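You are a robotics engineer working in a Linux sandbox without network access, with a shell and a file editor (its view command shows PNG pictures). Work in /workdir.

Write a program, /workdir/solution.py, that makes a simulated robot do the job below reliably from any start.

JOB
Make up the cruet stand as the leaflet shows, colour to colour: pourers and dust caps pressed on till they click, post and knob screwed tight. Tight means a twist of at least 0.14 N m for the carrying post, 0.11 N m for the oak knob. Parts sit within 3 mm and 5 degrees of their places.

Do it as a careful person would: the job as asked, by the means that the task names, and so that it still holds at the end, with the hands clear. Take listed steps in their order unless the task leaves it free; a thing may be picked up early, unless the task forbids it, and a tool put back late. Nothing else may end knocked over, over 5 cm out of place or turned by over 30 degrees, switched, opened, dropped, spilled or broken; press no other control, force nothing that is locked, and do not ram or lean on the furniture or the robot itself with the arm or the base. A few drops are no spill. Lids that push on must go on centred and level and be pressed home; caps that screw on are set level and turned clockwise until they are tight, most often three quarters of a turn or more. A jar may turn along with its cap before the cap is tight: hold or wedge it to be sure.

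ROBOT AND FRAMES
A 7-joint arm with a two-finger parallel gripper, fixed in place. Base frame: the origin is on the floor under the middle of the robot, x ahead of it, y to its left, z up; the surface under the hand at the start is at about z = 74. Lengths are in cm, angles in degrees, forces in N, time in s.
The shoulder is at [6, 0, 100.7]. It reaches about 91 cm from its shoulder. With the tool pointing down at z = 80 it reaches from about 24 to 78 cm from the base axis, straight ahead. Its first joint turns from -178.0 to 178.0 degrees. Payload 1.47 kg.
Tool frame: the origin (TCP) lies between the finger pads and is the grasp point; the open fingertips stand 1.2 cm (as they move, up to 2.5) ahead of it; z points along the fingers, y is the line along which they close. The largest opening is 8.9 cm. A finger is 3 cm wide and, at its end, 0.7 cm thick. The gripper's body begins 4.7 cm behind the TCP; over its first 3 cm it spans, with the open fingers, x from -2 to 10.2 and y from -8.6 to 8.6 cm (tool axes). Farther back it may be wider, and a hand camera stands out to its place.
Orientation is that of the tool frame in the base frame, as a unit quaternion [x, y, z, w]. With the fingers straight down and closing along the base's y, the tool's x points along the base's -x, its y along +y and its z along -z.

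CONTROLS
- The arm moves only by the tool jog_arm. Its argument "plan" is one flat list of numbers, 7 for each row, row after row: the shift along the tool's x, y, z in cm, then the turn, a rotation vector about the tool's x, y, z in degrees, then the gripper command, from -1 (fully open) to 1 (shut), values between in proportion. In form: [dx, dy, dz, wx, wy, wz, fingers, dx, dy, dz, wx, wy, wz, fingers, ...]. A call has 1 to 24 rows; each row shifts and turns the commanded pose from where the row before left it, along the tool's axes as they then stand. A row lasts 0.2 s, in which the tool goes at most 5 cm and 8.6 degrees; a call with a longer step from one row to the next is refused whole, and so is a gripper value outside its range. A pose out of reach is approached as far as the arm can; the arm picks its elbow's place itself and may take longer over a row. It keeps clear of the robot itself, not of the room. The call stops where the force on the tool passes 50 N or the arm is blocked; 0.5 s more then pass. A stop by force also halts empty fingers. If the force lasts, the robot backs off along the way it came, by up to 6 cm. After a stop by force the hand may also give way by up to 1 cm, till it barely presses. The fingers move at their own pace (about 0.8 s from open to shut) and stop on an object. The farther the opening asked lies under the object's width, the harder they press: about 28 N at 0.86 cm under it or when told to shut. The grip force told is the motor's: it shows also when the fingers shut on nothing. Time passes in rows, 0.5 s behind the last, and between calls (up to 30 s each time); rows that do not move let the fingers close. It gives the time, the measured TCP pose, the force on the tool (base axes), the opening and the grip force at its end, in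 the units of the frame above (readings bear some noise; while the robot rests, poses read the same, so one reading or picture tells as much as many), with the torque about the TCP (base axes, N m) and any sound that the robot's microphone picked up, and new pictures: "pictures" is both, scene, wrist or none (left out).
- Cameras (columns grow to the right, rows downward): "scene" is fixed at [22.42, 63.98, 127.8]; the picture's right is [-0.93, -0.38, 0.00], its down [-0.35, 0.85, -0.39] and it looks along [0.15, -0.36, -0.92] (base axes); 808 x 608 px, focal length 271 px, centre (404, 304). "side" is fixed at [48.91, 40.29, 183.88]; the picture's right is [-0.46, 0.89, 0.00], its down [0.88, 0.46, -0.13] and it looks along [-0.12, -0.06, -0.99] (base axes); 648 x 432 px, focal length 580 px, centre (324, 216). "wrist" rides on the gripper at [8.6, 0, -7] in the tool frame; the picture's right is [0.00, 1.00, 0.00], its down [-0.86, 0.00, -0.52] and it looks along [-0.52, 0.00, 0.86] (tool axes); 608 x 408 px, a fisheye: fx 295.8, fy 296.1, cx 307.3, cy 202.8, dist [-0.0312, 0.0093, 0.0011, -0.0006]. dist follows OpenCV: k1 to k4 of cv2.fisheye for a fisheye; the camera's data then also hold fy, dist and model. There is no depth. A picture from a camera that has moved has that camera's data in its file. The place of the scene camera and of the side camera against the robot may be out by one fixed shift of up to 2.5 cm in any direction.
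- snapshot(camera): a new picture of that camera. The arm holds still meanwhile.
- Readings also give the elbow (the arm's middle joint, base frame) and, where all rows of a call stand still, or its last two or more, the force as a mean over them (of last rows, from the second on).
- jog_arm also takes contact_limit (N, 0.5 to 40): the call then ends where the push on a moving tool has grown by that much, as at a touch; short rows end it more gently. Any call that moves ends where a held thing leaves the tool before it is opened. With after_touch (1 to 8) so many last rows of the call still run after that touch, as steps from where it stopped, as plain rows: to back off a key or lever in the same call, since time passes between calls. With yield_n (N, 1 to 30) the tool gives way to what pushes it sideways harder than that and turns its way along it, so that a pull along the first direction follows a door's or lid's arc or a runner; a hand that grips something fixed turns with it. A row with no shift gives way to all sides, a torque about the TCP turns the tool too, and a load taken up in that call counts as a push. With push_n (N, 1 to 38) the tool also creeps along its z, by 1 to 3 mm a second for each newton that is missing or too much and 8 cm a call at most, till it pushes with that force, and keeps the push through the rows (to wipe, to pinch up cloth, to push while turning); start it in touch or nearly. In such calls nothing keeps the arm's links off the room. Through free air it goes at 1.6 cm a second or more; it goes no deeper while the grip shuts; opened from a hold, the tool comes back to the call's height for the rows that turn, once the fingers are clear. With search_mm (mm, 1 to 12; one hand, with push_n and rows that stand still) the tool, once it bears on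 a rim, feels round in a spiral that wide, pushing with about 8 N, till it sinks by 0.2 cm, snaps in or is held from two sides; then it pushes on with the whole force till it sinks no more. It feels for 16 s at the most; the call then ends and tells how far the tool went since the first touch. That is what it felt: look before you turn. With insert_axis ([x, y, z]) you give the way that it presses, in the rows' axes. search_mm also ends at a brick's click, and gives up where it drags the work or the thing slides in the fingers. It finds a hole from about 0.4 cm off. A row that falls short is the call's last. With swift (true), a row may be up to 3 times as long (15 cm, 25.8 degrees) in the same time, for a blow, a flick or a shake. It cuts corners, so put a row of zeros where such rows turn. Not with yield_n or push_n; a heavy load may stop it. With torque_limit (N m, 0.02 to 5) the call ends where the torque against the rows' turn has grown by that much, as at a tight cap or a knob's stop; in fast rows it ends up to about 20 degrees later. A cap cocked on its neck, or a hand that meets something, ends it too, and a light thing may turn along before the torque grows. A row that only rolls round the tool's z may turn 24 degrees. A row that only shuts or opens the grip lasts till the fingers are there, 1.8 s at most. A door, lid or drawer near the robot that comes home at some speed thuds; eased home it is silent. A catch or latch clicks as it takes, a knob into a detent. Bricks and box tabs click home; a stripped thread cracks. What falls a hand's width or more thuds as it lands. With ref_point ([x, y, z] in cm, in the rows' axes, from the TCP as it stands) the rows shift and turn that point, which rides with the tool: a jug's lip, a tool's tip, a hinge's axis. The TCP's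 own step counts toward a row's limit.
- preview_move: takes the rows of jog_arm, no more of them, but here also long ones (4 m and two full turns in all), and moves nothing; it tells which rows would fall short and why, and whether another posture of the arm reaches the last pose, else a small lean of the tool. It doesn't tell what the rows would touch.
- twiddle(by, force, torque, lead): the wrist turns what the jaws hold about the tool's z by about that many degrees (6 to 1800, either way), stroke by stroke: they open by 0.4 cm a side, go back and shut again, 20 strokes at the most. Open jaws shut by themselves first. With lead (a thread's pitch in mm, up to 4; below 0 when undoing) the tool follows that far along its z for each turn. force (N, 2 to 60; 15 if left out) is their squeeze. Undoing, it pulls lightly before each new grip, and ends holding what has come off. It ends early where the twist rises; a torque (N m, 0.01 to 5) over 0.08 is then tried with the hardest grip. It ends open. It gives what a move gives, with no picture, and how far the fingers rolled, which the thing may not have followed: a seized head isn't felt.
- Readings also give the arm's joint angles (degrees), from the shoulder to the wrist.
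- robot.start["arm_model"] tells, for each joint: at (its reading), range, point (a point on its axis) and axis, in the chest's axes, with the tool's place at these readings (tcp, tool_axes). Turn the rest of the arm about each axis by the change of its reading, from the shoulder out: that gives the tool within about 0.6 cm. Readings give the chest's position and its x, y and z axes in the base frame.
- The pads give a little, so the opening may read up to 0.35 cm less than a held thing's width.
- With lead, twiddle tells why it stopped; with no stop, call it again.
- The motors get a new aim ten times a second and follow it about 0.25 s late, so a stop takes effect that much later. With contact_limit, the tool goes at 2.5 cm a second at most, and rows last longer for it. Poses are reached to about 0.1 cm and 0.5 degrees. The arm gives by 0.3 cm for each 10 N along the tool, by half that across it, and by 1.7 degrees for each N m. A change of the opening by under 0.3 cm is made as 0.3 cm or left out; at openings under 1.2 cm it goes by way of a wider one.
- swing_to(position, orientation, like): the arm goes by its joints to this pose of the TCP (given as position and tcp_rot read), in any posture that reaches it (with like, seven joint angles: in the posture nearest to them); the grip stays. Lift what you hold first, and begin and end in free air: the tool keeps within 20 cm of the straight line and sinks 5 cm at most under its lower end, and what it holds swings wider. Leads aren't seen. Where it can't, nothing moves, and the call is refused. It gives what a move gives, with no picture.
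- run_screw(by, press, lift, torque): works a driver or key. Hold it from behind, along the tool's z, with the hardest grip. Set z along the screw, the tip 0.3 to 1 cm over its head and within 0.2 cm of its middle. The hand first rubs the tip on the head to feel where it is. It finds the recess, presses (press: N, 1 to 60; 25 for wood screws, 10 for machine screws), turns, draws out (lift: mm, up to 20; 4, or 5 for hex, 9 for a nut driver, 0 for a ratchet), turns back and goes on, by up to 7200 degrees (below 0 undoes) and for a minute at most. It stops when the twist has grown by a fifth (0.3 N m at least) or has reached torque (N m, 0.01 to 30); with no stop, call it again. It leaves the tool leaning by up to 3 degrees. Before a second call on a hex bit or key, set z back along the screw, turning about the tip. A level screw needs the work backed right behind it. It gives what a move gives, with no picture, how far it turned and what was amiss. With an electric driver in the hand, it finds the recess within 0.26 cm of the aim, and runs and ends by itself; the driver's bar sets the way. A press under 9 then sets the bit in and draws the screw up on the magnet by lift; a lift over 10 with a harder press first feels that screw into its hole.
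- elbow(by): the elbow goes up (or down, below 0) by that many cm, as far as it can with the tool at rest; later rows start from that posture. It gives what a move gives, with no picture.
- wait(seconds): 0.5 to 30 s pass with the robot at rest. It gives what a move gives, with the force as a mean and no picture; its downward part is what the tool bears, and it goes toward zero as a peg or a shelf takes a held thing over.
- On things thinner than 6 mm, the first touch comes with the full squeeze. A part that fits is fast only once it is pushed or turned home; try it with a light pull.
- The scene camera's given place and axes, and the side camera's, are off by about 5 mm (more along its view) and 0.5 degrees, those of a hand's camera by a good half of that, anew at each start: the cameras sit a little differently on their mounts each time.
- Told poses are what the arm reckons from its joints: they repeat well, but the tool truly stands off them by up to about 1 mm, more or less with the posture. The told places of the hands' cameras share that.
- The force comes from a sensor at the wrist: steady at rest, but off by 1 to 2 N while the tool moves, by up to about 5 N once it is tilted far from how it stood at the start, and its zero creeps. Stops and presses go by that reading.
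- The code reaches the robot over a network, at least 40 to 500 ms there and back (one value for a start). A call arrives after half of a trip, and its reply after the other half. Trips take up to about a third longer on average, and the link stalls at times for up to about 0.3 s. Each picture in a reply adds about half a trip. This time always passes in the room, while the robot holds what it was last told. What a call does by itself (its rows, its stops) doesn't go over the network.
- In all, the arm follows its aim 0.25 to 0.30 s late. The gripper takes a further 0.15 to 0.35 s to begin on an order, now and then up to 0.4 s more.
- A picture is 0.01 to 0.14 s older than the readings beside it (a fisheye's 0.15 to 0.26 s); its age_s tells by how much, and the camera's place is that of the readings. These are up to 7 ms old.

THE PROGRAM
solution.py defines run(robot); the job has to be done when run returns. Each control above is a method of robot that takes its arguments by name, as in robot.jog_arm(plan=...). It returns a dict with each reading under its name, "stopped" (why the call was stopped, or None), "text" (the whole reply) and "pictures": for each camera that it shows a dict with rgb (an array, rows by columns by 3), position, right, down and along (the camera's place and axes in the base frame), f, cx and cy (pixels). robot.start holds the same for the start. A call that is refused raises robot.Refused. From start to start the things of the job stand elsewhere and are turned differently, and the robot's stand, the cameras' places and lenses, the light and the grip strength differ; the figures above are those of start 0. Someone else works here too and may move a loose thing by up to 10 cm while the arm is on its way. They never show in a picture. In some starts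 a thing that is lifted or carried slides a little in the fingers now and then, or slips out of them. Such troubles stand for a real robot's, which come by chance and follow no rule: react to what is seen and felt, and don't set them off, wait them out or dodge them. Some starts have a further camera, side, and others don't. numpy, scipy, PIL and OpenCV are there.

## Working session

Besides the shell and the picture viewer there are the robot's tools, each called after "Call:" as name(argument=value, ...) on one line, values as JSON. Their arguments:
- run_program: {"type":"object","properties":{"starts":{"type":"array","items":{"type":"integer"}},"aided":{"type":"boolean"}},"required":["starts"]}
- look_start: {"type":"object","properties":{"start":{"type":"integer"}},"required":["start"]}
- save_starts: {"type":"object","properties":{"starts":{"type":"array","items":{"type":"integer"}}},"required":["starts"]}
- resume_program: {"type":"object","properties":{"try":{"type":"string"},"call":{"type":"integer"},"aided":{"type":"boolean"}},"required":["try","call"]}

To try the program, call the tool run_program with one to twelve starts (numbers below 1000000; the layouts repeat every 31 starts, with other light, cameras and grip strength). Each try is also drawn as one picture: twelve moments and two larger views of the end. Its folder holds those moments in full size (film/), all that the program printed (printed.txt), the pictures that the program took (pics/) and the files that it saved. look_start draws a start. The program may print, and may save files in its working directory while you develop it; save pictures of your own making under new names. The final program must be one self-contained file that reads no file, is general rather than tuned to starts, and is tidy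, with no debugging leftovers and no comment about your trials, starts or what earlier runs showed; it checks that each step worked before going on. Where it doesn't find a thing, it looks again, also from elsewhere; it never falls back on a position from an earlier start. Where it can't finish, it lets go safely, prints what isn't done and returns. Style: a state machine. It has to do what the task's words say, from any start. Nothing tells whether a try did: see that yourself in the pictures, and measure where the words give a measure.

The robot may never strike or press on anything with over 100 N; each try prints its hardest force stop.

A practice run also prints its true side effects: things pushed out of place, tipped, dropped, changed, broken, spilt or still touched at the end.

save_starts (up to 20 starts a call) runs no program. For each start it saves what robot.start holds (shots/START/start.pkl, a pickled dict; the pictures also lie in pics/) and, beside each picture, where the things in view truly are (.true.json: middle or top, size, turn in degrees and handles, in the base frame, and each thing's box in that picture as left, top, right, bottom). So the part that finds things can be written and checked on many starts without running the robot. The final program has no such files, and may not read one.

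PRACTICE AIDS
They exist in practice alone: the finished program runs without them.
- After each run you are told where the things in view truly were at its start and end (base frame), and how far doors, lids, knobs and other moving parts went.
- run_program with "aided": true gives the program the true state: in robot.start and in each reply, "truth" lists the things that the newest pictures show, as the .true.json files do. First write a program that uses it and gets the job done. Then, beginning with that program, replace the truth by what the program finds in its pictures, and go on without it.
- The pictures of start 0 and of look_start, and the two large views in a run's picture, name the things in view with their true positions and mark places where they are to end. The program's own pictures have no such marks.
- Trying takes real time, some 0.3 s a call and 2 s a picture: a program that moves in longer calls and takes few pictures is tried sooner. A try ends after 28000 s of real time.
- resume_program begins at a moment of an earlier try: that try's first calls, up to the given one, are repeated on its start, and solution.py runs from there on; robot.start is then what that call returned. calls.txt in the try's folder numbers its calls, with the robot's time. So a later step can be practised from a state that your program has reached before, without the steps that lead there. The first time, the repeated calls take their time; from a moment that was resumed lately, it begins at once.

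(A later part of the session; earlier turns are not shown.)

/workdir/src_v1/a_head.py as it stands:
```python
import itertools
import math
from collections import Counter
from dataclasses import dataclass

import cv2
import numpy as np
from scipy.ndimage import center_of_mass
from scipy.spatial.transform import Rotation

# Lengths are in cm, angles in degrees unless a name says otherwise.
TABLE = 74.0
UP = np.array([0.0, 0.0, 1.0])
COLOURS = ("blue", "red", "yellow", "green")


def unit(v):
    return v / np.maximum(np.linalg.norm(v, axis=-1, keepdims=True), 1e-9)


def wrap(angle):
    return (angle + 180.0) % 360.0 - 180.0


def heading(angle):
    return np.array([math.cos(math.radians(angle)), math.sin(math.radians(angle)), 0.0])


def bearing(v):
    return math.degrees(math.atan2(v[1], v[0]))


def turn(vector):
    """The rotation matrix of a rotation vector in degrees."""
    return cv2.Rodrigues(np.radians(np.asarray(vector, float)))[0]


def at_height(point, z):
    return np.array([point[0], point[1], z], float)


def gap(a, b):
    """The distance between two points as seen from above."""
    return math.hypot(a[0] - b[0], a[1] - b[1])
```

View /workdir/tmp/a.png

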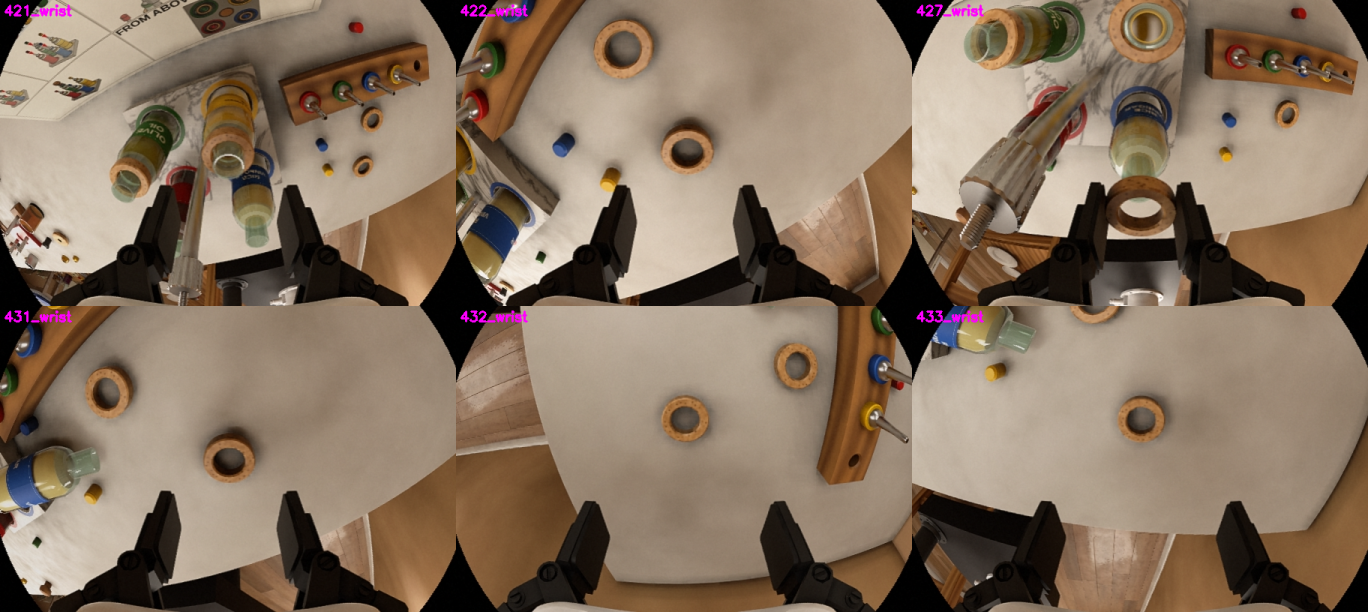

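```bash
cd /workdir; wc -l src/*; cat src/a_head.py src/c_parts.py src/d_room.py
```

```text
   62 src/a_head.py
  198 src/b_vision.py
  251 src/c_parts.py
  131 src/d_room.py
  196 src/e_table.py
  116 src/f_arm.py
  182 src/g_grip.py
  467 src/h_job.py
 1603 total
import itertools
import math
from collections import Counter
from contextlib import suppress
from dataclasses import dataclass, replace

import cv2
import numpy as np
from scipy.ndimage import center_of_mass
from scipy.spatial.transform import Rotation

# Lengths are in cm, angles in degrees unless a name says otherwise.
TABLE = 74.0
UP = np.array([0.0, 0.0, 1.0])
COLOURS = ("blue", "red", "yellow", "green")


class Trouble(Exception):
    """The job can't go on."""


class Stuck(Trouble):
    """The arm didn't get to a pose."""


class Slipped(Exception):
    """The part is no longer in the fingers as it was taken."""


def unit(v):
    return v / np.maximum(np.linalg.norm(v, axis=-1, keepdims=True), 1e-9)


def wrap(angle):
    return (angle + 180.0) % 360.0 - 180.0


def heading(angle):
    return np.array([math.cos(math.radians(angle)), math.sin(math.radians(angle)), 0.0])


def bearing(v):
    return math.degrees(math.atan2(v[1], v[0]))


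def turn(vector):
    """The rotation matrix of a rotation vector in degrees."""
    return cv2.Rodrigues(np.radians(np.asarray(vector, float)))[0]


def tipped(tilt, yaw):
    """The axes of something that is tilted from upright towards a bearing."""
    return turn(tilt * heading(yaw + 90))


def at_height(point, z):
    return np.array([point[0], point[1], z], float)


def gap(a, b):
    """The distance between two points as seen from above."""
    return math.hypot(a[0] - b[0], a[1] - b[1])


# ---------------------------------------------------------------- the parts

BASE_TOP = TABLE + 2.9
WELLS = {"blue": (4.7, -4.7, 0), "red": (-4.7, -4.7, 0), "yellow": (4.7, 4.7, 0), "green": (-4.7, 4.7, 0)}
RING = Shape((3.39, 0), (2.84, 0))
LEVEL = np.eye(3)
LEAFLET_SLOPE = math.tan(math.radians(30))


@dataclass(frozen=True)
class Kind:
    """A sort of part. Heights are of its foot, or counted up from its foot."""

    name: str
    rest: float            # where it waits
    entry: float           # where it first meets the stand
    seat: float            # where it ends
    hold: float            # the fingertips when it is gripped upright
    waist: float           # the middle of what is gripped
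    width: float           # between the fingers
    body: tuple            # cylinders (radius, top) that cover it
    shape: Shape = None    # its coloured or wooden piece, as far as it shows when it waits
    area: tuple = None     # least and most of that piece that a camera sees, in cm2
    likeness: float = 0    # least share of that piece's outline to believe in it
    whole: Shape = None    # all of that piece
    tilts: tuple = (0,)    # at which it comes to rest after a fall
    torque: float = 0      # N m to screw it home
    lead: float = 0        # of its thread, in mm
    turns: float = 0       # that its thread takes
    clicks: bool = False

    @property
    def length(self):
        return self.body[-1][1]

    @property
    def balls(self):
        """Balls (height, radius) along its axis that cover it."""
        bottoms = [0] + [top for _, top in self.body]
        return [(height, radius) for (radius, top), bottom in zip(self.body, bottoms)
                for height in np.linspace(min(bottom + radius, top), top, math.ceil((top - bottom) / 2) + 1)]

    def foot_height(self, tilt):
        """Of its foot over what it rests on at this tilt."""
        return {0: 0, 180: self.length}.get(abs(tilt), self.width / 2 - self.waist * math.cos(math.radians(tilt)))


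POST = Kind("post", rest=74.5, entry=78.2, seat=76.8, hold=16.5, waist=17.7, width=2.27,
            body=((1.2, 19.0), (0.3, 20.4)), torque=0.2, lead=1.0, turns=4)
CRUET = Kind("cruet", rest=TABLE, entry=76.9, seat=75.2, hold=11.7, waist=12.7, width=2.27,
             body=((2.45, 11.0), (1.3, 13.8)), shape=Shape((2.41, 4.0), (2.42, 7.87)), area=(2, 70), likeness=0.45)
COLLAR = Kind("collar", rest=TABLE, entry=89.0, seat=86.4, hold=0.05, waist=0.6, width=3.94, body=((2.0, 1.1),),
              shape=Shape((1.27, 0.1), (1.97, 0.15), (2.02, 1.1), (1.25, 1.1)), area=(4, 16), likeness=0.6)
POURER = Kind("pourer", rest=75.4, entry=89.0, seat=87.2, hold=1.8, waist=2.35, width=2.6,
              body=((1.3, 3.3), (0.45, 7.2)), shape=Shape((0, 2.0), (1.28, 2.0), (1.28, 2.85), (0, 2.85)),
              area=(0.8, 9), likeness=0.35, tilts=(0, 90), clicks=True,
              whole=Shape((0, 0), (0.72, 0), (0.87, 0.4), (0.87, 1.8), (1.28, 1.81), (1.28, 2.85), (0, 2.85)))
CAP = Kind("cap", rest=TABLE, entry=94.4, seat=93.0, hold=0.5, waist=0.9, width=1.47, body=((0.75, 1.8),),
           shape=Shape((0, 0), (0.71, 0), (0.74, 1.62), (0.55, 1.82), (0, 1.82), count=32),
           area=(1.1, 4.5), likeness=0.65, tilts=(0, 90, 180), clicks=True)
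KNOB = Kind("knob", rest=TABLE, entry=97.2, seat=96.0, hold=1.4, waist=2.87, width=3.82, body=((1.9, 4.33),),
            shape=Shape((0, 0), (1.08, 0), (1.08, 1.4), (1.69, 2.03), (1.92, 2.87), (1.72, 3.78), (0.96, 4.12), (0, 4.33)),
            area=(7, 19), likeness=0.6, tilts=(0, 71, 180), torque=0.16, lead=0.7, turns=6)
RACK = {"red": 0.0, "green": 4.5, "blue": 9.0, "yellow": 13.5, None: 18.8}


@dataclass(eq=False)
class Part:
    """One part; its colour is that of the well it belongs to."""

    kind: Kind
    colour: str = None
    foot: np.ndarray = None
    tilt: float = 0.0
    yaw: float = 0.0       # the bearing towards which it is tilted
    astray: bool = False   # it was dropped or put down, and may rest any way round
    fitted: bool = False

    def __str__(self):
        return f"{self.kind.name} ({self.colour})" if self.colour else self.kind.name

    @property
    def tint(self):
        return "wood" if self.kind in (COLLAR, KNOB) else self.colour

    @property
    def shape(self):
        return self.kind.whole if self.astray and self.kind.whole else self.kind.shape

    @property
    def lies(self):
        return 45 < abs(self.tilt) < 135

    @property
    def racked(self):
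        return self.kind.rest > TABLE and not self.astray

    @property
    def raised(self):
        """Whether it rests in the rack or on the stand rather than on the table."""
        return self.foot[2] - self.kind.foot_height(self.tilt) > TABLE + 0.3

    @property
    def lift(self):
        """How far it has to rise to be clear."""
        return 3.3 if self.raised else 2.0

    @property
    def up(self):
        return tipped(self.tilt, self.yaw)[:, 2]

    @property
    def waist(self):
        return self.foot + self.kind.waist * self.up

    def at(self, foot, tilt=0.0, yaw=0.0):
        """The same part, thought of as being there."""
        return replace(self, foot=foot, tilt=tilt, yaw=yaw)

    def adopt(self, other):
        self.foot, self.tilt, self.yaw = other.foot, other.tilt, other.yaw

    def item(self, view):
        return view, self.shape, self.tint, self.foot, tipped(self.tilt, self.yaw)

    def blocks(self):
        if not self.tilt:
            return [block(self.foot, radius, self.foot[2] + top) for radius, top in self.kind.body]
        centres = [(self.foot + height * self.up, radius) for height, radius in self.kind.balls]
        return [block(centre, radius, centre[2] + radius) for centre, radius in centres]


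def plan_grid(x, y, z):
    return np.stack([*np.meshgrid(x, y, indexing="ij"), np.full((len(x), len(y)), z)], -1)


def spot_base(view):
    """Looks for the four coloured rings; gives x, y and turn of the base, or None."""
    grid = plan_grid(np.arange(-60, 90, 0.4), np.arange(-75, 90, 0.4), BASE_TOP)
    pixels = view.project(grid)
    radius = np.hypot(*np.mgrid[-13:14, -13:14]) * 0.4
    ring, beside = abs(radius - 3.1) < 0.45, (abs(radius - 3.1) > 0.9) & (radius < 5.2)
    kernel = np.float32(ring / ring.sum() - beside / beside.sum())
    likeness = {}
    for colour in COLOURS:
        tinted = np.clip(np.nan_to_num(view.read(view.tint(colour), pixels)) / TINTS[colour][1] * 2 - 0.7, 0, 1)
        likeness[colour] = np.clip(cv2.dilate(cv2.filter2D(tinted, -1, kernel), np.ones((3, 3))), 0, None) ** 0.5
    best, found = 0.47, None
    for yaw in range(-180, 180, 5):
        score = sum(np.roll(likeness[c], -np.round(turn(yaw * UP) @ WELLS[c] / 0.4).astype(int)[:2], (0, 1))
                    for c in COLOURS) / 4
        if score.max() > best:
            best, found = score.max(), np.array([*grid[np.unravel_index(score.argmax(), score.shape)][:2], yaw])
    return found


def rings(view, base):
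    return [(view, RING, c, at_height(base, BASE_TOP) + turn(base[2] * UP) @ WELLS[c], LEVEL) for c in COLOURS]


def calibrate(views, base):
    """Finds the base and how the camera sits on its mount, from several views of the rings."""
    def scene(values):
        for view in views:
            view.correct(values[3:])
        return [item for view in views for item in rings(view, values[:3])]

    values, found = settle(scene, [*base, 0, 0, 0, 0, 0, 0], [1, 1, 3, 0.3, 0.3, 0.6, 0.3, 0.3, 0.3], (9, 6, 4, 2, 2))
    return values[:3], values[3:], found


def shows_right_end(cap, view):
    """From 1, where the end of a cap that faces the camera is open or shut as it should be, to -1."""
    axes = tipped(cap.tilt, cap.yaw)
    facing = unit(view.origin - cap.waist) @ axes[:, 2]
    ring = np.array([heading(angle) for angle in range(0, 360, 45)])
    points = cap.foot + (np.array([0.15 * ring, 0.6 * ring]) + (facing > 0) * cap.kind.length * UP) @ axes.T
    middle, rim = view.read(view.value, view.project(points)).mean(1)
    shut = np.clip(np.nan_to_num(middle / max(rim, 0.01), nan=0.75) / 0.2 - 3.75, -1, 1)
    return shut * np.clip(3 * facing, -1, 1)


def locate(guess, views, spread=0.5, rise=0.0):
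    """Fits a part near where it is thought to be; gives it as seen, and the share of its outline in each view."""
    def posed(p):
        return guess.at(p[:3] - guess.kind.waist * tipped(guess.tilt, p[3])[:, 2], guess.tilt, p[3])

    reach = min(max(spread * max(view.scale(guess.foot) for view in views), 3), 10)
    values, found = settle(lambda p: [*map(posed(p).item, views)], [*guess.waist, guess.yaw],
                           [spread, spread, rise, 15 * guess.lies], (reach, 0.6 * reach, 2))
    seen = posed(values)
    if seen.kind is CAP and seen.astray:
        found *= [0.85 + 0.2 * shows_right_end(seen, view) for view in views]
    return seen, found


def blobs(part, view):
    """The middle and the area, in pixels, of each patch that has this part's tint."""
    tint = view.tint(part.tint)
    count, labels, boxes, _ = cv2.connectedComponentsWithStats(np.uint8(tint > TINTS[part.tint][1]))
    for label in range(1, count):
        left, top, width, height, area = boxes[label]
        if 12 <= area <= 25000:
            window = np.s_[top:top + height, left:left + width]
            weight = np.float32(labels[window] == label)
            if part.shape.painted:
                weight = np.maximum(weight * tint[window] - 0.8 * np.percentile(tint[window][weight > 0], 95), 0)
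            yield np.array(center_of_mass(weight))[::-1] + (left, top), area


def spot(part, view, plausible):
    """All ways in which the picture seems to show this part, as pairs of the part seen and how well it fits."""
    kind, shape, sightings = part.kind, part.shape, []
    stances = list(itertools.product((TABLE, BASE_TOP), kind.tilts)) if part.astray else [(kind.rest, 0)]
    for (pixel, area), (floor, tilt) in itertools.product(blobs(part, view), stances):
        middle = view.hit(pixel, floor + kind.foot_height(tilt) + shape.middle * math.cos(math.radians(tilt)))
        if shape.painted:
            middle = middle + 0.8 * shape.radius * unit(at_height(middle - view.origin, 0))
        if kind.area[0] < area / view.scale(middle) ** 2 < kind.area[1] and plausible(middle, floor):
            guesses = [part.at(middle - shape.middle * tipped(tilt, yaw)[:, 2], tilt, yaw)
                       for yaw in range(0, 360, 30 if 0 < tilt < 180 else 360)]
            fits = [locate(guess, [view], 0.5 * shape.radius) for guess in guesses]
            sightings += sorted(((seen, found[0]) for seen, found in fits), key=lambda fit: fit[1])[-2:]
    return sightings


def spot_leaflet(views, base):
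    """Finds the leaning leaflet by the layout of its print; gives its foot's middle and its bearing."""
    def patches(*boxes):
        return np.array([(aside + a * wide, height + b * high) for aside, height, wide, high in boxes
                         for a in (-1, 0, 1) for b in (-1, 0, 1)])

    printed = patches((-10, 4.5, 2.7, 2.4), (-10, 4.5, 1.5, 1.5), (10, 4, 1.7, 0.9), (15.3, 19.3, 2.5, 0.8), (-5, 19.3, 1.7, 1))
    blank = patches(*[(aside, 4.4, 2.6, 2.3) for aside in (-16.8, -3.3, 3.4, 16.8)], (-15, 12, 3, 2))
    aside, height = np.vstack([printed, blank]).T
    weights = np.concatenate([np.full(len(printed), 1.0), np.full(len(blank), -1.0)])
    inks = [cv2.GaussianBlur(np.clip((0.65 - view.rgb.min(2)) / 0.25, 0, 1) - 0.5, (0, 0), 2) for view in views]
    best = np.array([bearing(base), 26.0, 0.0])
    for spans, steps in (((60, 19, 32), (4, 1.5, 1.5)), ((4, 2, 2), (1, 0.4, 0.4))):
        angles, depths, shifts = (middle + np.arange(-span, span + 0.1, step) for middle, span, step in zip(best, spans, steps))
        trials, scores = np.array(list(itertools.product(depths, shifts))), []
        for angle in angles:
            out, left = heading(angle), heading(angle + 90)
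            sheet = aside[:, None] * left + height[:, None] * (UP + LEAFLET_SLOPE * out)
            points = at_height(base, TABLE) + (trials @ [out, left])[:, None] + sheet
            scores.append(sum(np.nan_to_num(view.read(ink, view.project(points))) for view, ink in zip(views, inks)) @ weights)
        i, j = np.unravel_index(np.argmax(scores), np.shape(scores))
        best = np.array([angles[i], *trials[j]])
    return at_height(base, TABLE) + best[1:] @ [heading(best[0]), heading(best[0] + 90)], best[0]


# ---------------------------------------------------------------- room to move in
# A pose is (x, y, z, twist, pitch). At twist 0 the camera is on the side away from the
# shoulder; pitch tips the fingers towards the camera's side.

SHOULDER = np.array([6.0, 0.0, 100.7])
UPPER_ARM, FOREARM, STRETCH, FOLD = 29.8, 35.1, 63.9, 17.0
LEAST_PITCH, MOST_PITCH = -41, 71
MAST, MAST_RADIUS = np.array([-10.5, 16.5]), 3.0
MAST_AZIMUTH = 105     # further left, the forearm passes the robot's mast only with the elbow swung right
OPEN = 8.88
FINGERTIP = 2.5        # ahead of the TCP, with the fingers nearly shut
MARGIN = 0.4           # the least room in which to take or fit a part
CAMERA = np.array([8.6, 0.0, -7.0])


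def azimuth(points):
    points = np.asarray(points, float)
    return np.degrees(np.arctan2(points[..., 1] - SHOULDER[1], points[..., 0] - SHOULDER[0]))


def pose_at(point, twist=0.0, pitch=0.0):
    return np.array([*point[:3], twist, pitch], float)


def raised(pose, by):
    return pose + [0, 0, by, 0, 0]


def tool_axes(poses):
    yaw, pitch = np.radians(azimuth(poses) - poses[..., 3]), np.radians(poses[..., 4:5])
    level = np.stack([np.cos(yaw), np.sin(yaw), 0 * yaw], -1)
    return np.stack([level * np.cos(pitch) + UP * np.sin(pitch), np.cross(-UP, level),
                     level * np.sin(pitch) - UP * np.cos(pitch)], -1)


def between(a, b, step):
    """Poses from a (left out) to b, at most step cm and 8 degrees apart."""
    angle = abs(b[3] - a[3]) + abs(b[4] - a[4]) + 1.3 * abs(wrap(azimuth(b) - azimuth(a)))
    count = max(1, math.ceil(np.linalg.norm(b[:3] - a[:3]) / step), math.ceil(angle / 8.0))
    return a + np.outer(np.arange(1, count + 1) / count, b - a)


def hand_balls(width):
    """Balls (x, y, z, radius) in the tool's frame that cover the hand."""
    half = width / 2
    tip = math.sqrt(5.7 ** 2 - (half - 0.8) ** 2) - 3.18
    balls = [(9.2, 0, -7.6, 2.4), (6.3, 0, -10.5, 1.5), (0, 0, -10.5, 3.8), (0, 0, -14.5, 4.6),
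             (-4.5, 0, -14.5, 3.0), (0, 0, -20, 4.8), (0, 0, -25, 5.0)]
    for s in (1, -1):
        balls += [(0, 1.8 * s, -6.9, 2.3), (0, s * (half + 2.4), -5.6, 2.0), (0, s * (half / 2 + 3.6), -9, 1.8),
                  (0, s * (half + 1.0), tip - 3.6, 1.6), (0, s * (half + 0.45), tip - 0.5, 0.55)]
        balls += [(x, s * (half + 0.45), tip - back, 0.55) for x in (-1, 1) for back in (0.5, 1.7)]
    return np.array(balls, float)


def block(centre, radius, top, half=(0, 0), yaw=0):
    """An obstacle: an upright cylinder, or a box with half sides."""
    return (centre[0], centre[1], radius, top, *half, math.cos(math.radians(yaw)), math.sin(math.radians(yaw)))


def distance(blocks, points):
    """From each point to the nearest block."""
    x, y, radius, top, half_x, half_y, c, s = np.array(blocks, np.float32).reshape(-1, 8).T
    points = points.astype(np.float32)
    dx, dy = points[..., :1] - x, points[..., 1:2] - y
    u, v = np.maximum(abs(dx * c + dy * s) - half_x, 0), np.maximum(abs(dy * c - dx * s) - half_y, 0)
    aside, above = np.maximum(np.sqrt(u * u + v * v) - radius, 0), np.maximum(points[..., 2:] - top, 0)
    return np.sqrt(np.min(aside * aside + above * above, -1, initial=1e4))


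class Space:
    """Tells how much room the arm has, with its opening and its load, and finds ways."""

    def __init__(self, blocks, walls, width, load=()):
        self.blocks, self.walls = np.array(blocks), walls
        self.hand = hand_balls(width)
        self.load = np.array(load, float).reshape(-1, 4)

    def room(self, poses):
        """The least clearance at each pose; negative where the pose is out of reach."""
        axes, tcp = tool_axes(poses), poses[:, :3]
        along, out = axes[:, :, 2], at_height(-SHOULDER, 0) + tcp * [1, 1, 0]
        wrist = tcp - 24.7 * along - 7.6 * unit(out - along * np.sum(out * along, 1, keepdims=True))
        span = np.linalg.norm(wrist - SHOULDER, axis=1, keepdims=True)
        line = (wrist - SHOULDER) / span
        part = (span ** 2 + UPPER_ARM ** 2 - FOREARM ** 2) / (2 * span)
        elbow = SHOULDER + part * line + np.sqrt(np.maximum(UPPER_ARM ** 2 - part ** 2, 0)) * unit(UP - line * line[:, 2:])
        balls = np.vstack([self.hand, self.load])
        centres = np.concatenate([tcp[:, None] + balls[:, :3] @ axes.transpose(0, 2, 1),
                                  wrist[:, None] + np.linspace(0, 0.84, 7)[:, None] * (elbow - wrist)[:, None]], 1)
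        radii = np.concatenate([balls[:, 3], [6.0] + [5.2] * 6])
        things = np.minimum(distance(self.blocks, centres), self.walls(centres)) - radii
        table = (centres[..., 2] - radii - TABLE)[:, radii > 1]
        mast = np.linalg.norm(centres[:, :len(balls), :2] - MAST, axis=2) - MAST_RADIUS - balls[:, 3]
        reach = np.column_stack([STRETCH - span, span - FOLD, np.linalg.norm(out, axis=1) - 20,
                                 poses[:, 4] - LEAST_PITCH, MOST_PITCH - poses[:, 4]])
        return np.hstack([things, table, mast, MARGIN + 4 * reach]).min(1)

    def way(self, start, goal, height_cost=0.0, margin=2.0):
        """The corners of a way from start to goal that keeps this margin, except near its ends; or None."""
        ends = np.array([start, goal])
        tight = np.maximum(self.room(ends), -2)

        def clear(pairs):
            runs = [between(a, b, 2.0) for a, b in pairs]
            poses = np.vstack(runs)
            from_ends = np.linalg.norm(poses[:, None, :3] - ends[:, :3], axis=2)
            need = np.min(tight + 0.04 * margin ** 2 * from_ends, 1, initial=margin)
            spare = self.room(poses) - need
            return np.minimum.reduceat(spare, np.cumsum([0] + [len(r) for r in runs[:-1]])) > -0.15

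        def cost(a, b):
            length = np.linalg.norm(b[..., :3] - a[..., :3], axis=-1) + 0.5 * abs(b[..., 3] - a[..., 3]) / 8
            return length * (1 + height_cost * ((a[..., 2] + b[..., 2]) / 2 - TABLE))

        sides = []
        for end in ends:
            out, left = heading(azimuth(end)), heading(azimuth(end) + 90)
            levels = [z for z in {end[2], *ends[:, 2], end[2] + 3, end[2] + 8, 101, 107, 115} if z >= end[2]]
            corners = [pose_at(at_height(end[:3] + a * out + b * left, z), *end[3:])
                       for a in (0, 7, -7, -16, -27) for b in (0, 10, -10) for z in levels]
            sides.append(np.array(corners)[clear([(end, c) for c in corners])])
        first, last = sides
        order = np.argsort(cost(start, first)[:, None] + cost(first[:, None], last) + cost(last, goal), axis=None)
        for batch in np.array_split(order, len(order) // 25 + 1):
            pairs = [(first[i // len(last)], last[i % len(last)]) for i in batch]
            for pair in itertools.compress(pairs, clear(pairs) if pairs else ()):
                return [*pair, goal]
        return None
```

```bash
cd /workdir; cat src/f_arm.py src/g_grip.py
```

```text
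# ---------------------------------------------------------------- the arm

class Arm:
    """Moves the hand through poses and keeps the latest readings."""

    def __init__(self, robot):
        self.robot = robot
        self.fingers = -1.0
        self.fix = np.zeros(6)
        self.heard = ""
        self.elbow_right = False
        self.take(robot.start)

    def take(self, reply):
        self.reply = reply
        self.position = np.array(reply["position"], float)
        self.axes = Rotation.from_quat(reply["tcp_rot"]).as_matrix()
        self.width, self.push = reply["width"], reply["ft_force"][2]
        self.joints = np.array(reply["joint angles"], float)
        self.heard += str(reply.get("heard") or "")
        self.fell_short = "out of reach" in reply["text"]
        twist = azimuth(self.position) - bearing(self.axes[:, 1]) - 90
        pitch = math.degrees(math.asin(self.axes[2, 0]))
        self.pose = pose_at(self.position, self.joints[6] + wrap(twist - self.joints[6]), pitch)
        return reply

    def jog(self, rows, pictures="none", **options):
        """Runs rows of six numbers; tells whether they ran to their end."""
        for begin in range(0, len(rows), 24):
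            plan = [float(v) for row in rows[begin:begin + 24] for v in (*row, self.fingers)]
            shown = pictures if begin + 24 >= len(rows) else "none"
            if self.take(self.robot.jog_arm(plan=plan, pictures=shown, **options))["stopped"] or self.fell_short:
                return False
        return True

    def follow(self, corners, step=4.0, rest=0, **options):
        """Goes straight from corner to corner, then rests for some rows."""
        rows, pose, place, axes = [], self.pose, self.position, self.axes
        for corner in corners:
            if rows and np.allclose(corner, pose):
                continue
            rows += [np.zeros(6)] * bool(rows)
            for pose in between(pose, corner, step):
                spin = Rotation.from_matrix(axes.T @ tool_axes(pose)).as_rotvec(degrees=True)
                count = math.ceil(np.linalg.norm(spin) / 8.5 + 1e-9)
                for _ in range(count):
                    rows.append([*(pose[:3] - place) @ axes / count, *spin / count])
                    axes = axes @ turn(spin / count)
                place = pose[:3]
        return self.jog(rows + [np.zeros(6)] * rest, **options)

    def rise(self, by):
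        self.follow([raised(self.pose, by)], 1.2)

    def tug(self, by, free):
        """Rises a little. If the pull grows well beyond the free reading, it comes back and tells so."""
        start = self.position
        for step in (0.35, by - 0.35):
            self.jog([[*step / 2 * UP @ self.axes, 0, 0, 0]] * 2 + [np.zeros(6)])
            if self.push < free - 5:
                self.jog([[*(start - self.position) @ self.axes, 0, 0, 0], np.zeros(6)])
                return True
        return False

    def trim(self, pose, tip=np.zeros(3), within=0.05):
        """Corrects the pose until a point that rides with the tool is in its place."""
        for _ in range(3):
            miss = pose[:3] + tool_axes(pose) @ tip - self.position - self.axes @ tip
            if np.linalg.norm(miss[:2]) < within and abs(miss[2]) < 2 * within:
                break
            self.jog([[*miss @ self.axes, 0, 0, 0], np.zeros(6)])

    def set_fingers(self, width, now=True):
        self.fingers = float(np.clip(1 - 2 * width / OPEN, -1, 1))
        if now:
            self.jog([np.zeros(6)])

    def bear_down(self, most):
        """Presses straight down in small steps, up to a force; tells whether something clicked."""
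        start = self.position
        for _ in range(14):
            if "snap" in self.heard or self.push > most or self.position[2] < start[2] - 0.6:
                break
            step = at_height(start - self.position, -0.2)
            self.jog([[*step @ self.axes / 2, 0, 0, 0]] * 2 + [np.zeros(6)])
        return "snap" in self.heard

    def ease(self):
        """Backs off until the hand no longer presses down."""
        start = self.position
        for _ in range(4):
            if self.push < 4 or self.position[2] > start[2] + 0.1:
                break
            self.jog([[*at_height(start - self.position, 0.035 * self.push) @ self.axes, 0, 0, 0], np.zeros(6)])

    def look(self):
        """The picture that came with the last move, or a new one."""
        pictures = self.reply.pop("pictures", None) or {}
        if "wrist" not in pictures:
            pictures = self.robot.snapshot(camera="wrist")["pictures"]
        return View(pictures["wrist"], self.fix)

    def swing_elbow(self, right=False):
        """Brings the elbow upright, or out to the right; the hand must be in free air."""
        like = np.array([azimuth(self.position), self.joints[1], 0, self.joints[3], 0, self.joints[5], self.pose[3]])
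        if right:
            like[1] = 45
            like += (-45, 0, 80, 0, -45, 0, 10)
        self.elbow_right = right
        try:
            self.take(self.robot.swing_to(position=self.reply["position"], orientation=self.reply["tcp_rot"],
                                          like=like.tolist()))
        except self.robot.Refused:
            self.take(self.robot.elbow(by=15))


# ---------------------------------------------------------------- ways to hold a part

TWISTS = np.arange(-130.0, 131.0, 10.0)
PITCHES = (0, 4, 8, 12, 16, 20, 25, 30, 35, 40)
ODD_PITCHES = (-30, -25, -20, -10, 0, 10, 20, 35, 50, 60)     # from end to end of what the table allows
SLACK = 1.8            # by how much the fingers open wider than a part
DETOUR = 16            # the cost of setting a part down to take it again


@dataclass
class Grip:
    """How a part lies in the hand."""

    kind: Kind
    waist: np.ndarray      # in the tool's frame
    pitch: float           # of the hand when the part is upright
    tilt: float = 0        # of the part towards the camera's side, as it was taken
    width: float = 0
    sure: bool = True

    @classmethod
    def planned(cls, kind, pitch=0, tilt=0):
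        """The grip at this pitch, with the part's waist in the middle of the pads."""
        depth = min(kind.width / 2 - 0.15, 1.2) if tilt % 180 else kind.waist - kind.hold
        s, c = abs(math.sin(math.radians(pitch))), math.cos(math.radians(pitch))
        chord = min(depth / max(s, 1e-6), 3)
        waist = [math.copysign(1.5 - chord / 2, -pitch), 0, FINGERTIP - (depth - chord / 2 * s) / c]
        return cls(kind, np.array(waist), pitch + tilt, tilt, kind.width)

    @property
    def up(self):
        return turn([0, -self.pitch, 0]) @ -UP

    @property
    def foot(self):
        return self.waist - self.kind.waist * self.up

    @property
    def balls(self):
        """Balls in the tool's frame that cover the part, even if it has slid down."""
        return [(*self.foot + (height - slide) * self.up, radius)
                for height, radius in self.kind.balls for slide in ((0,) if self.sure else (0, 2, 4))]

    @property
    def stances(self):
        """The tilts at which the part can be set down from this grip, best first."""
        tilts = [side * tilt for tilt in self.kind.tilts for side in (1, -1)] if self.sure else []
        tilts = [t for t in tilts if ODD_PITCHES[0] - 2 < self.pitch - t < ODD_PITCHES[-1] + 2]
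        return [*dict.fromkeys(tilts + [self.tilt])]

    def poses(self, waist, twists, tilt=0):
        """The hand's poses with the part's waist at this point."""
        poses = np.array([pose_at(waist, twist, self.pitch - tilt) for twist in twists])
        for _ in range(3):
            poses[:, :3] = waist - tool_axes(poses) @ self.waist
        return poses

    def pose(self, foot, twist):
        """The hand's pose with the part upright on this point."""
        return self.poses(foot + self.kind.waist * UP, [twist])[0]


@dataclass
class Pick:
    """A plan to take a part."""

    cost: float
    grip: Grip
    twist: float
    opening: float

    def pose(self, part):
        return self.grip.poses(part.waist, [self.twist], self.grip.tilt)[0]


def drawn_back(poses, kind):
    """The poses with the fingers drawn back from over a part."""
    back = np.zeros_like(poses)
    back[..., :3] = max(6.0, kind.length - kind.hold + 2.6) * tool_axes(poses)[..., 2]
    return poses - back


def over_table(poses):
    """How high the fingertips' lower corners are over the table."""
    axes = tool_axes(poses)
    return poses[..., 2] + FINGERTIP * axes[..., 2, 2] - 1.5 * abs(axes[..., 2, 0]) - TABLE


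class Planner:
    """Chooses grips and twists that leave the arm room."""

    def __init__(self, table):
        self.table = table
        self.barred = np.zeros((0, 5))

    def bar(self, pose):
        """Keeps later plans away from a pose that the arm didn't get to."""
        self.barred = np.vstack([self.barred, pose])

    def best(self, space, poses, kind, lift, liked=0.0, bonus=0.0):
        """The cost and the pose, among these, with the most room to come, to go and to lift a part."""
        back = drawn_back(poses, kind)
        rooms = bonus + np.min([space.room(p) for p in (poses, (poses + back) / 2, back, raised(poses, lift))], 0)
        barred = np.all(abs(poses[:, None] - self.barred) < (15, 15, 15, 15, 6), 2).any(1)
        costs = 3 / np.clip(rooms, 0.1, 2.5) + (abs(poses[:, 3] - liked) + abs(poses[:, 3])) / 250
        costs[(rooms < MARGIN) | barred | (abs(poses[:, 3]) > TWISTS.max())] = np.inf
        return costs.min(), poses[costs.argmin()]

    def fit(self, part, grip, liked=0.0):
        """The cost and the twist to put a part in its place."""
        kind = part.kind
        if not (grip.sure and LEAST_PITCH < grip.pitch < MOST_PITCH):
            return np.inf, liked
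        space = self.table.space(kind.width + SLACK, skip=self.table.column(part))
        poses = grip.poses(self.table.place_for(part) + kind.waist * UP, TWISTS)
        cost, pose = self.best(space, poses, kind, kind.entry - kind.seat + 2.0, liked)
        return cost, pose[3]

    @staticmethod
    def grips(part, cramped):
        """The grips to choose from, each with the twists that suit it."""
        kind = part.kind
        pitches = ODD_PITCHES if part.tilt else PITCHES + ODD_PITCHES[:4] * cramped
        for pitch, tilt in itertools.product(pitches, {part.tilt, -part.tilt}):
            grip = Grip.planned(kind, pitch, tilt)
            across = azimuth(part.waist) - part.yaw + 180 * (tilt < 0)
            yield grip, [wrap(across)] if part.lies else TWISTS
            for edge in (-1.1, 1.1) if cramped and not pitch and kind in (CAP, KNOB) else ():
                grip = replace(grip, waist=np.array([edge, *grip.waist[1:]]))
                yield grip, [wrap(across)] if part.lies else TWISTS
                if part.lies:
                    yield replace(grip, width=kind.length, sure=False), [wrap(across + 90)]

    def pick(self, part):
        """The best way to take a part, if possible such that it can go straight on.

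        Where there is too little room, the fingers open less, may brush against small loose parts,
        and may take the part with their edges or by its ends.
        """
        table = self.table
        skip = table.column(part) if table.at_place(part) else [part]
        small = [p for p in table.waiting(COLLAR, POURER, CAP, KNOB) if not p.racked]
        for slack, ignored, bonus in ((SLACK, [], 0.0), (0.8, small, 0.5)):
            picks = []
            for grip, twists in self.grips(part, cramped=bonus > 0):
                space = table.space(grip.width + slack, skip=skip + ignored, sunk=0.8 * part.raised)
                onward, liked = self.fit(part, grip)
                cost, pose = self.best(space, grip.poses(part.waist, twists, grip.tilt), part.kind, part.lift, liked, bonus)
                cost += min(onward, DETOUR + abs(grip.stances[0]) / 5) + abs(pose[4]) / 8
                picks.append(Pick(cost, grip, pose[3], grip.width + slack))
            best = min(picks, key=lambda pick: pick.cost)
            if best.cost < np.inf:
                break
        return best

    def parking(self, part, grip):
        """Where to set a part down so that it is best taken again: the hand's pose and the part as it will rest."""
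        kind, options = part.kind, []
        space = self.table.space(kind.width + SLACK)
        for tilt, spot in itertools.product(grip.stances, self.table.free_spots()[:6]):
            waist = spot + (kind.foot_height(tilt) + kind.waist * math.cos(math.radians(tilt))) * UP
            poses = grip.poses(waist, TWISTS, tilt)
            poses[:, 2] += np.maximum(0.1 - over_table(poses), 0)
            for some in np.array_split(poses, 9 if tilt % 180 else 1):
                cost, pose = self.best(space, some, kind, 5.0)
                if cost < np.inf:
                    yaw = azimuth(pose) - pose[3] + 180 * (tilt < 0)
                    rest = part.at(waist - kind.waist * tipped(abs(tilt), yaw)[:, 2], abs(tilt), yaw)
                    options.append((self.pick(rest).cost, pose, rest))
            if any(cost < DETOUR for cost, _, _ in options):
                break
        if not options:
            raise Trouble(f"no room to set down {part}")
        return min(options, key=lambda option: option[0])[1:]

    def pushing(self, part, top, liked):
        """The pose with the shut fingers on a point, or None."""
        poses = np.array([pose_at(top + FINGERTIP * UP, twist) for twist in TWISTS])
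        cost, pose = self.best(self.table.space(0, skip=self.table.column(part)), poses, part.kind, 3.0, liked)
        return pose if cost < np.inf else None
```

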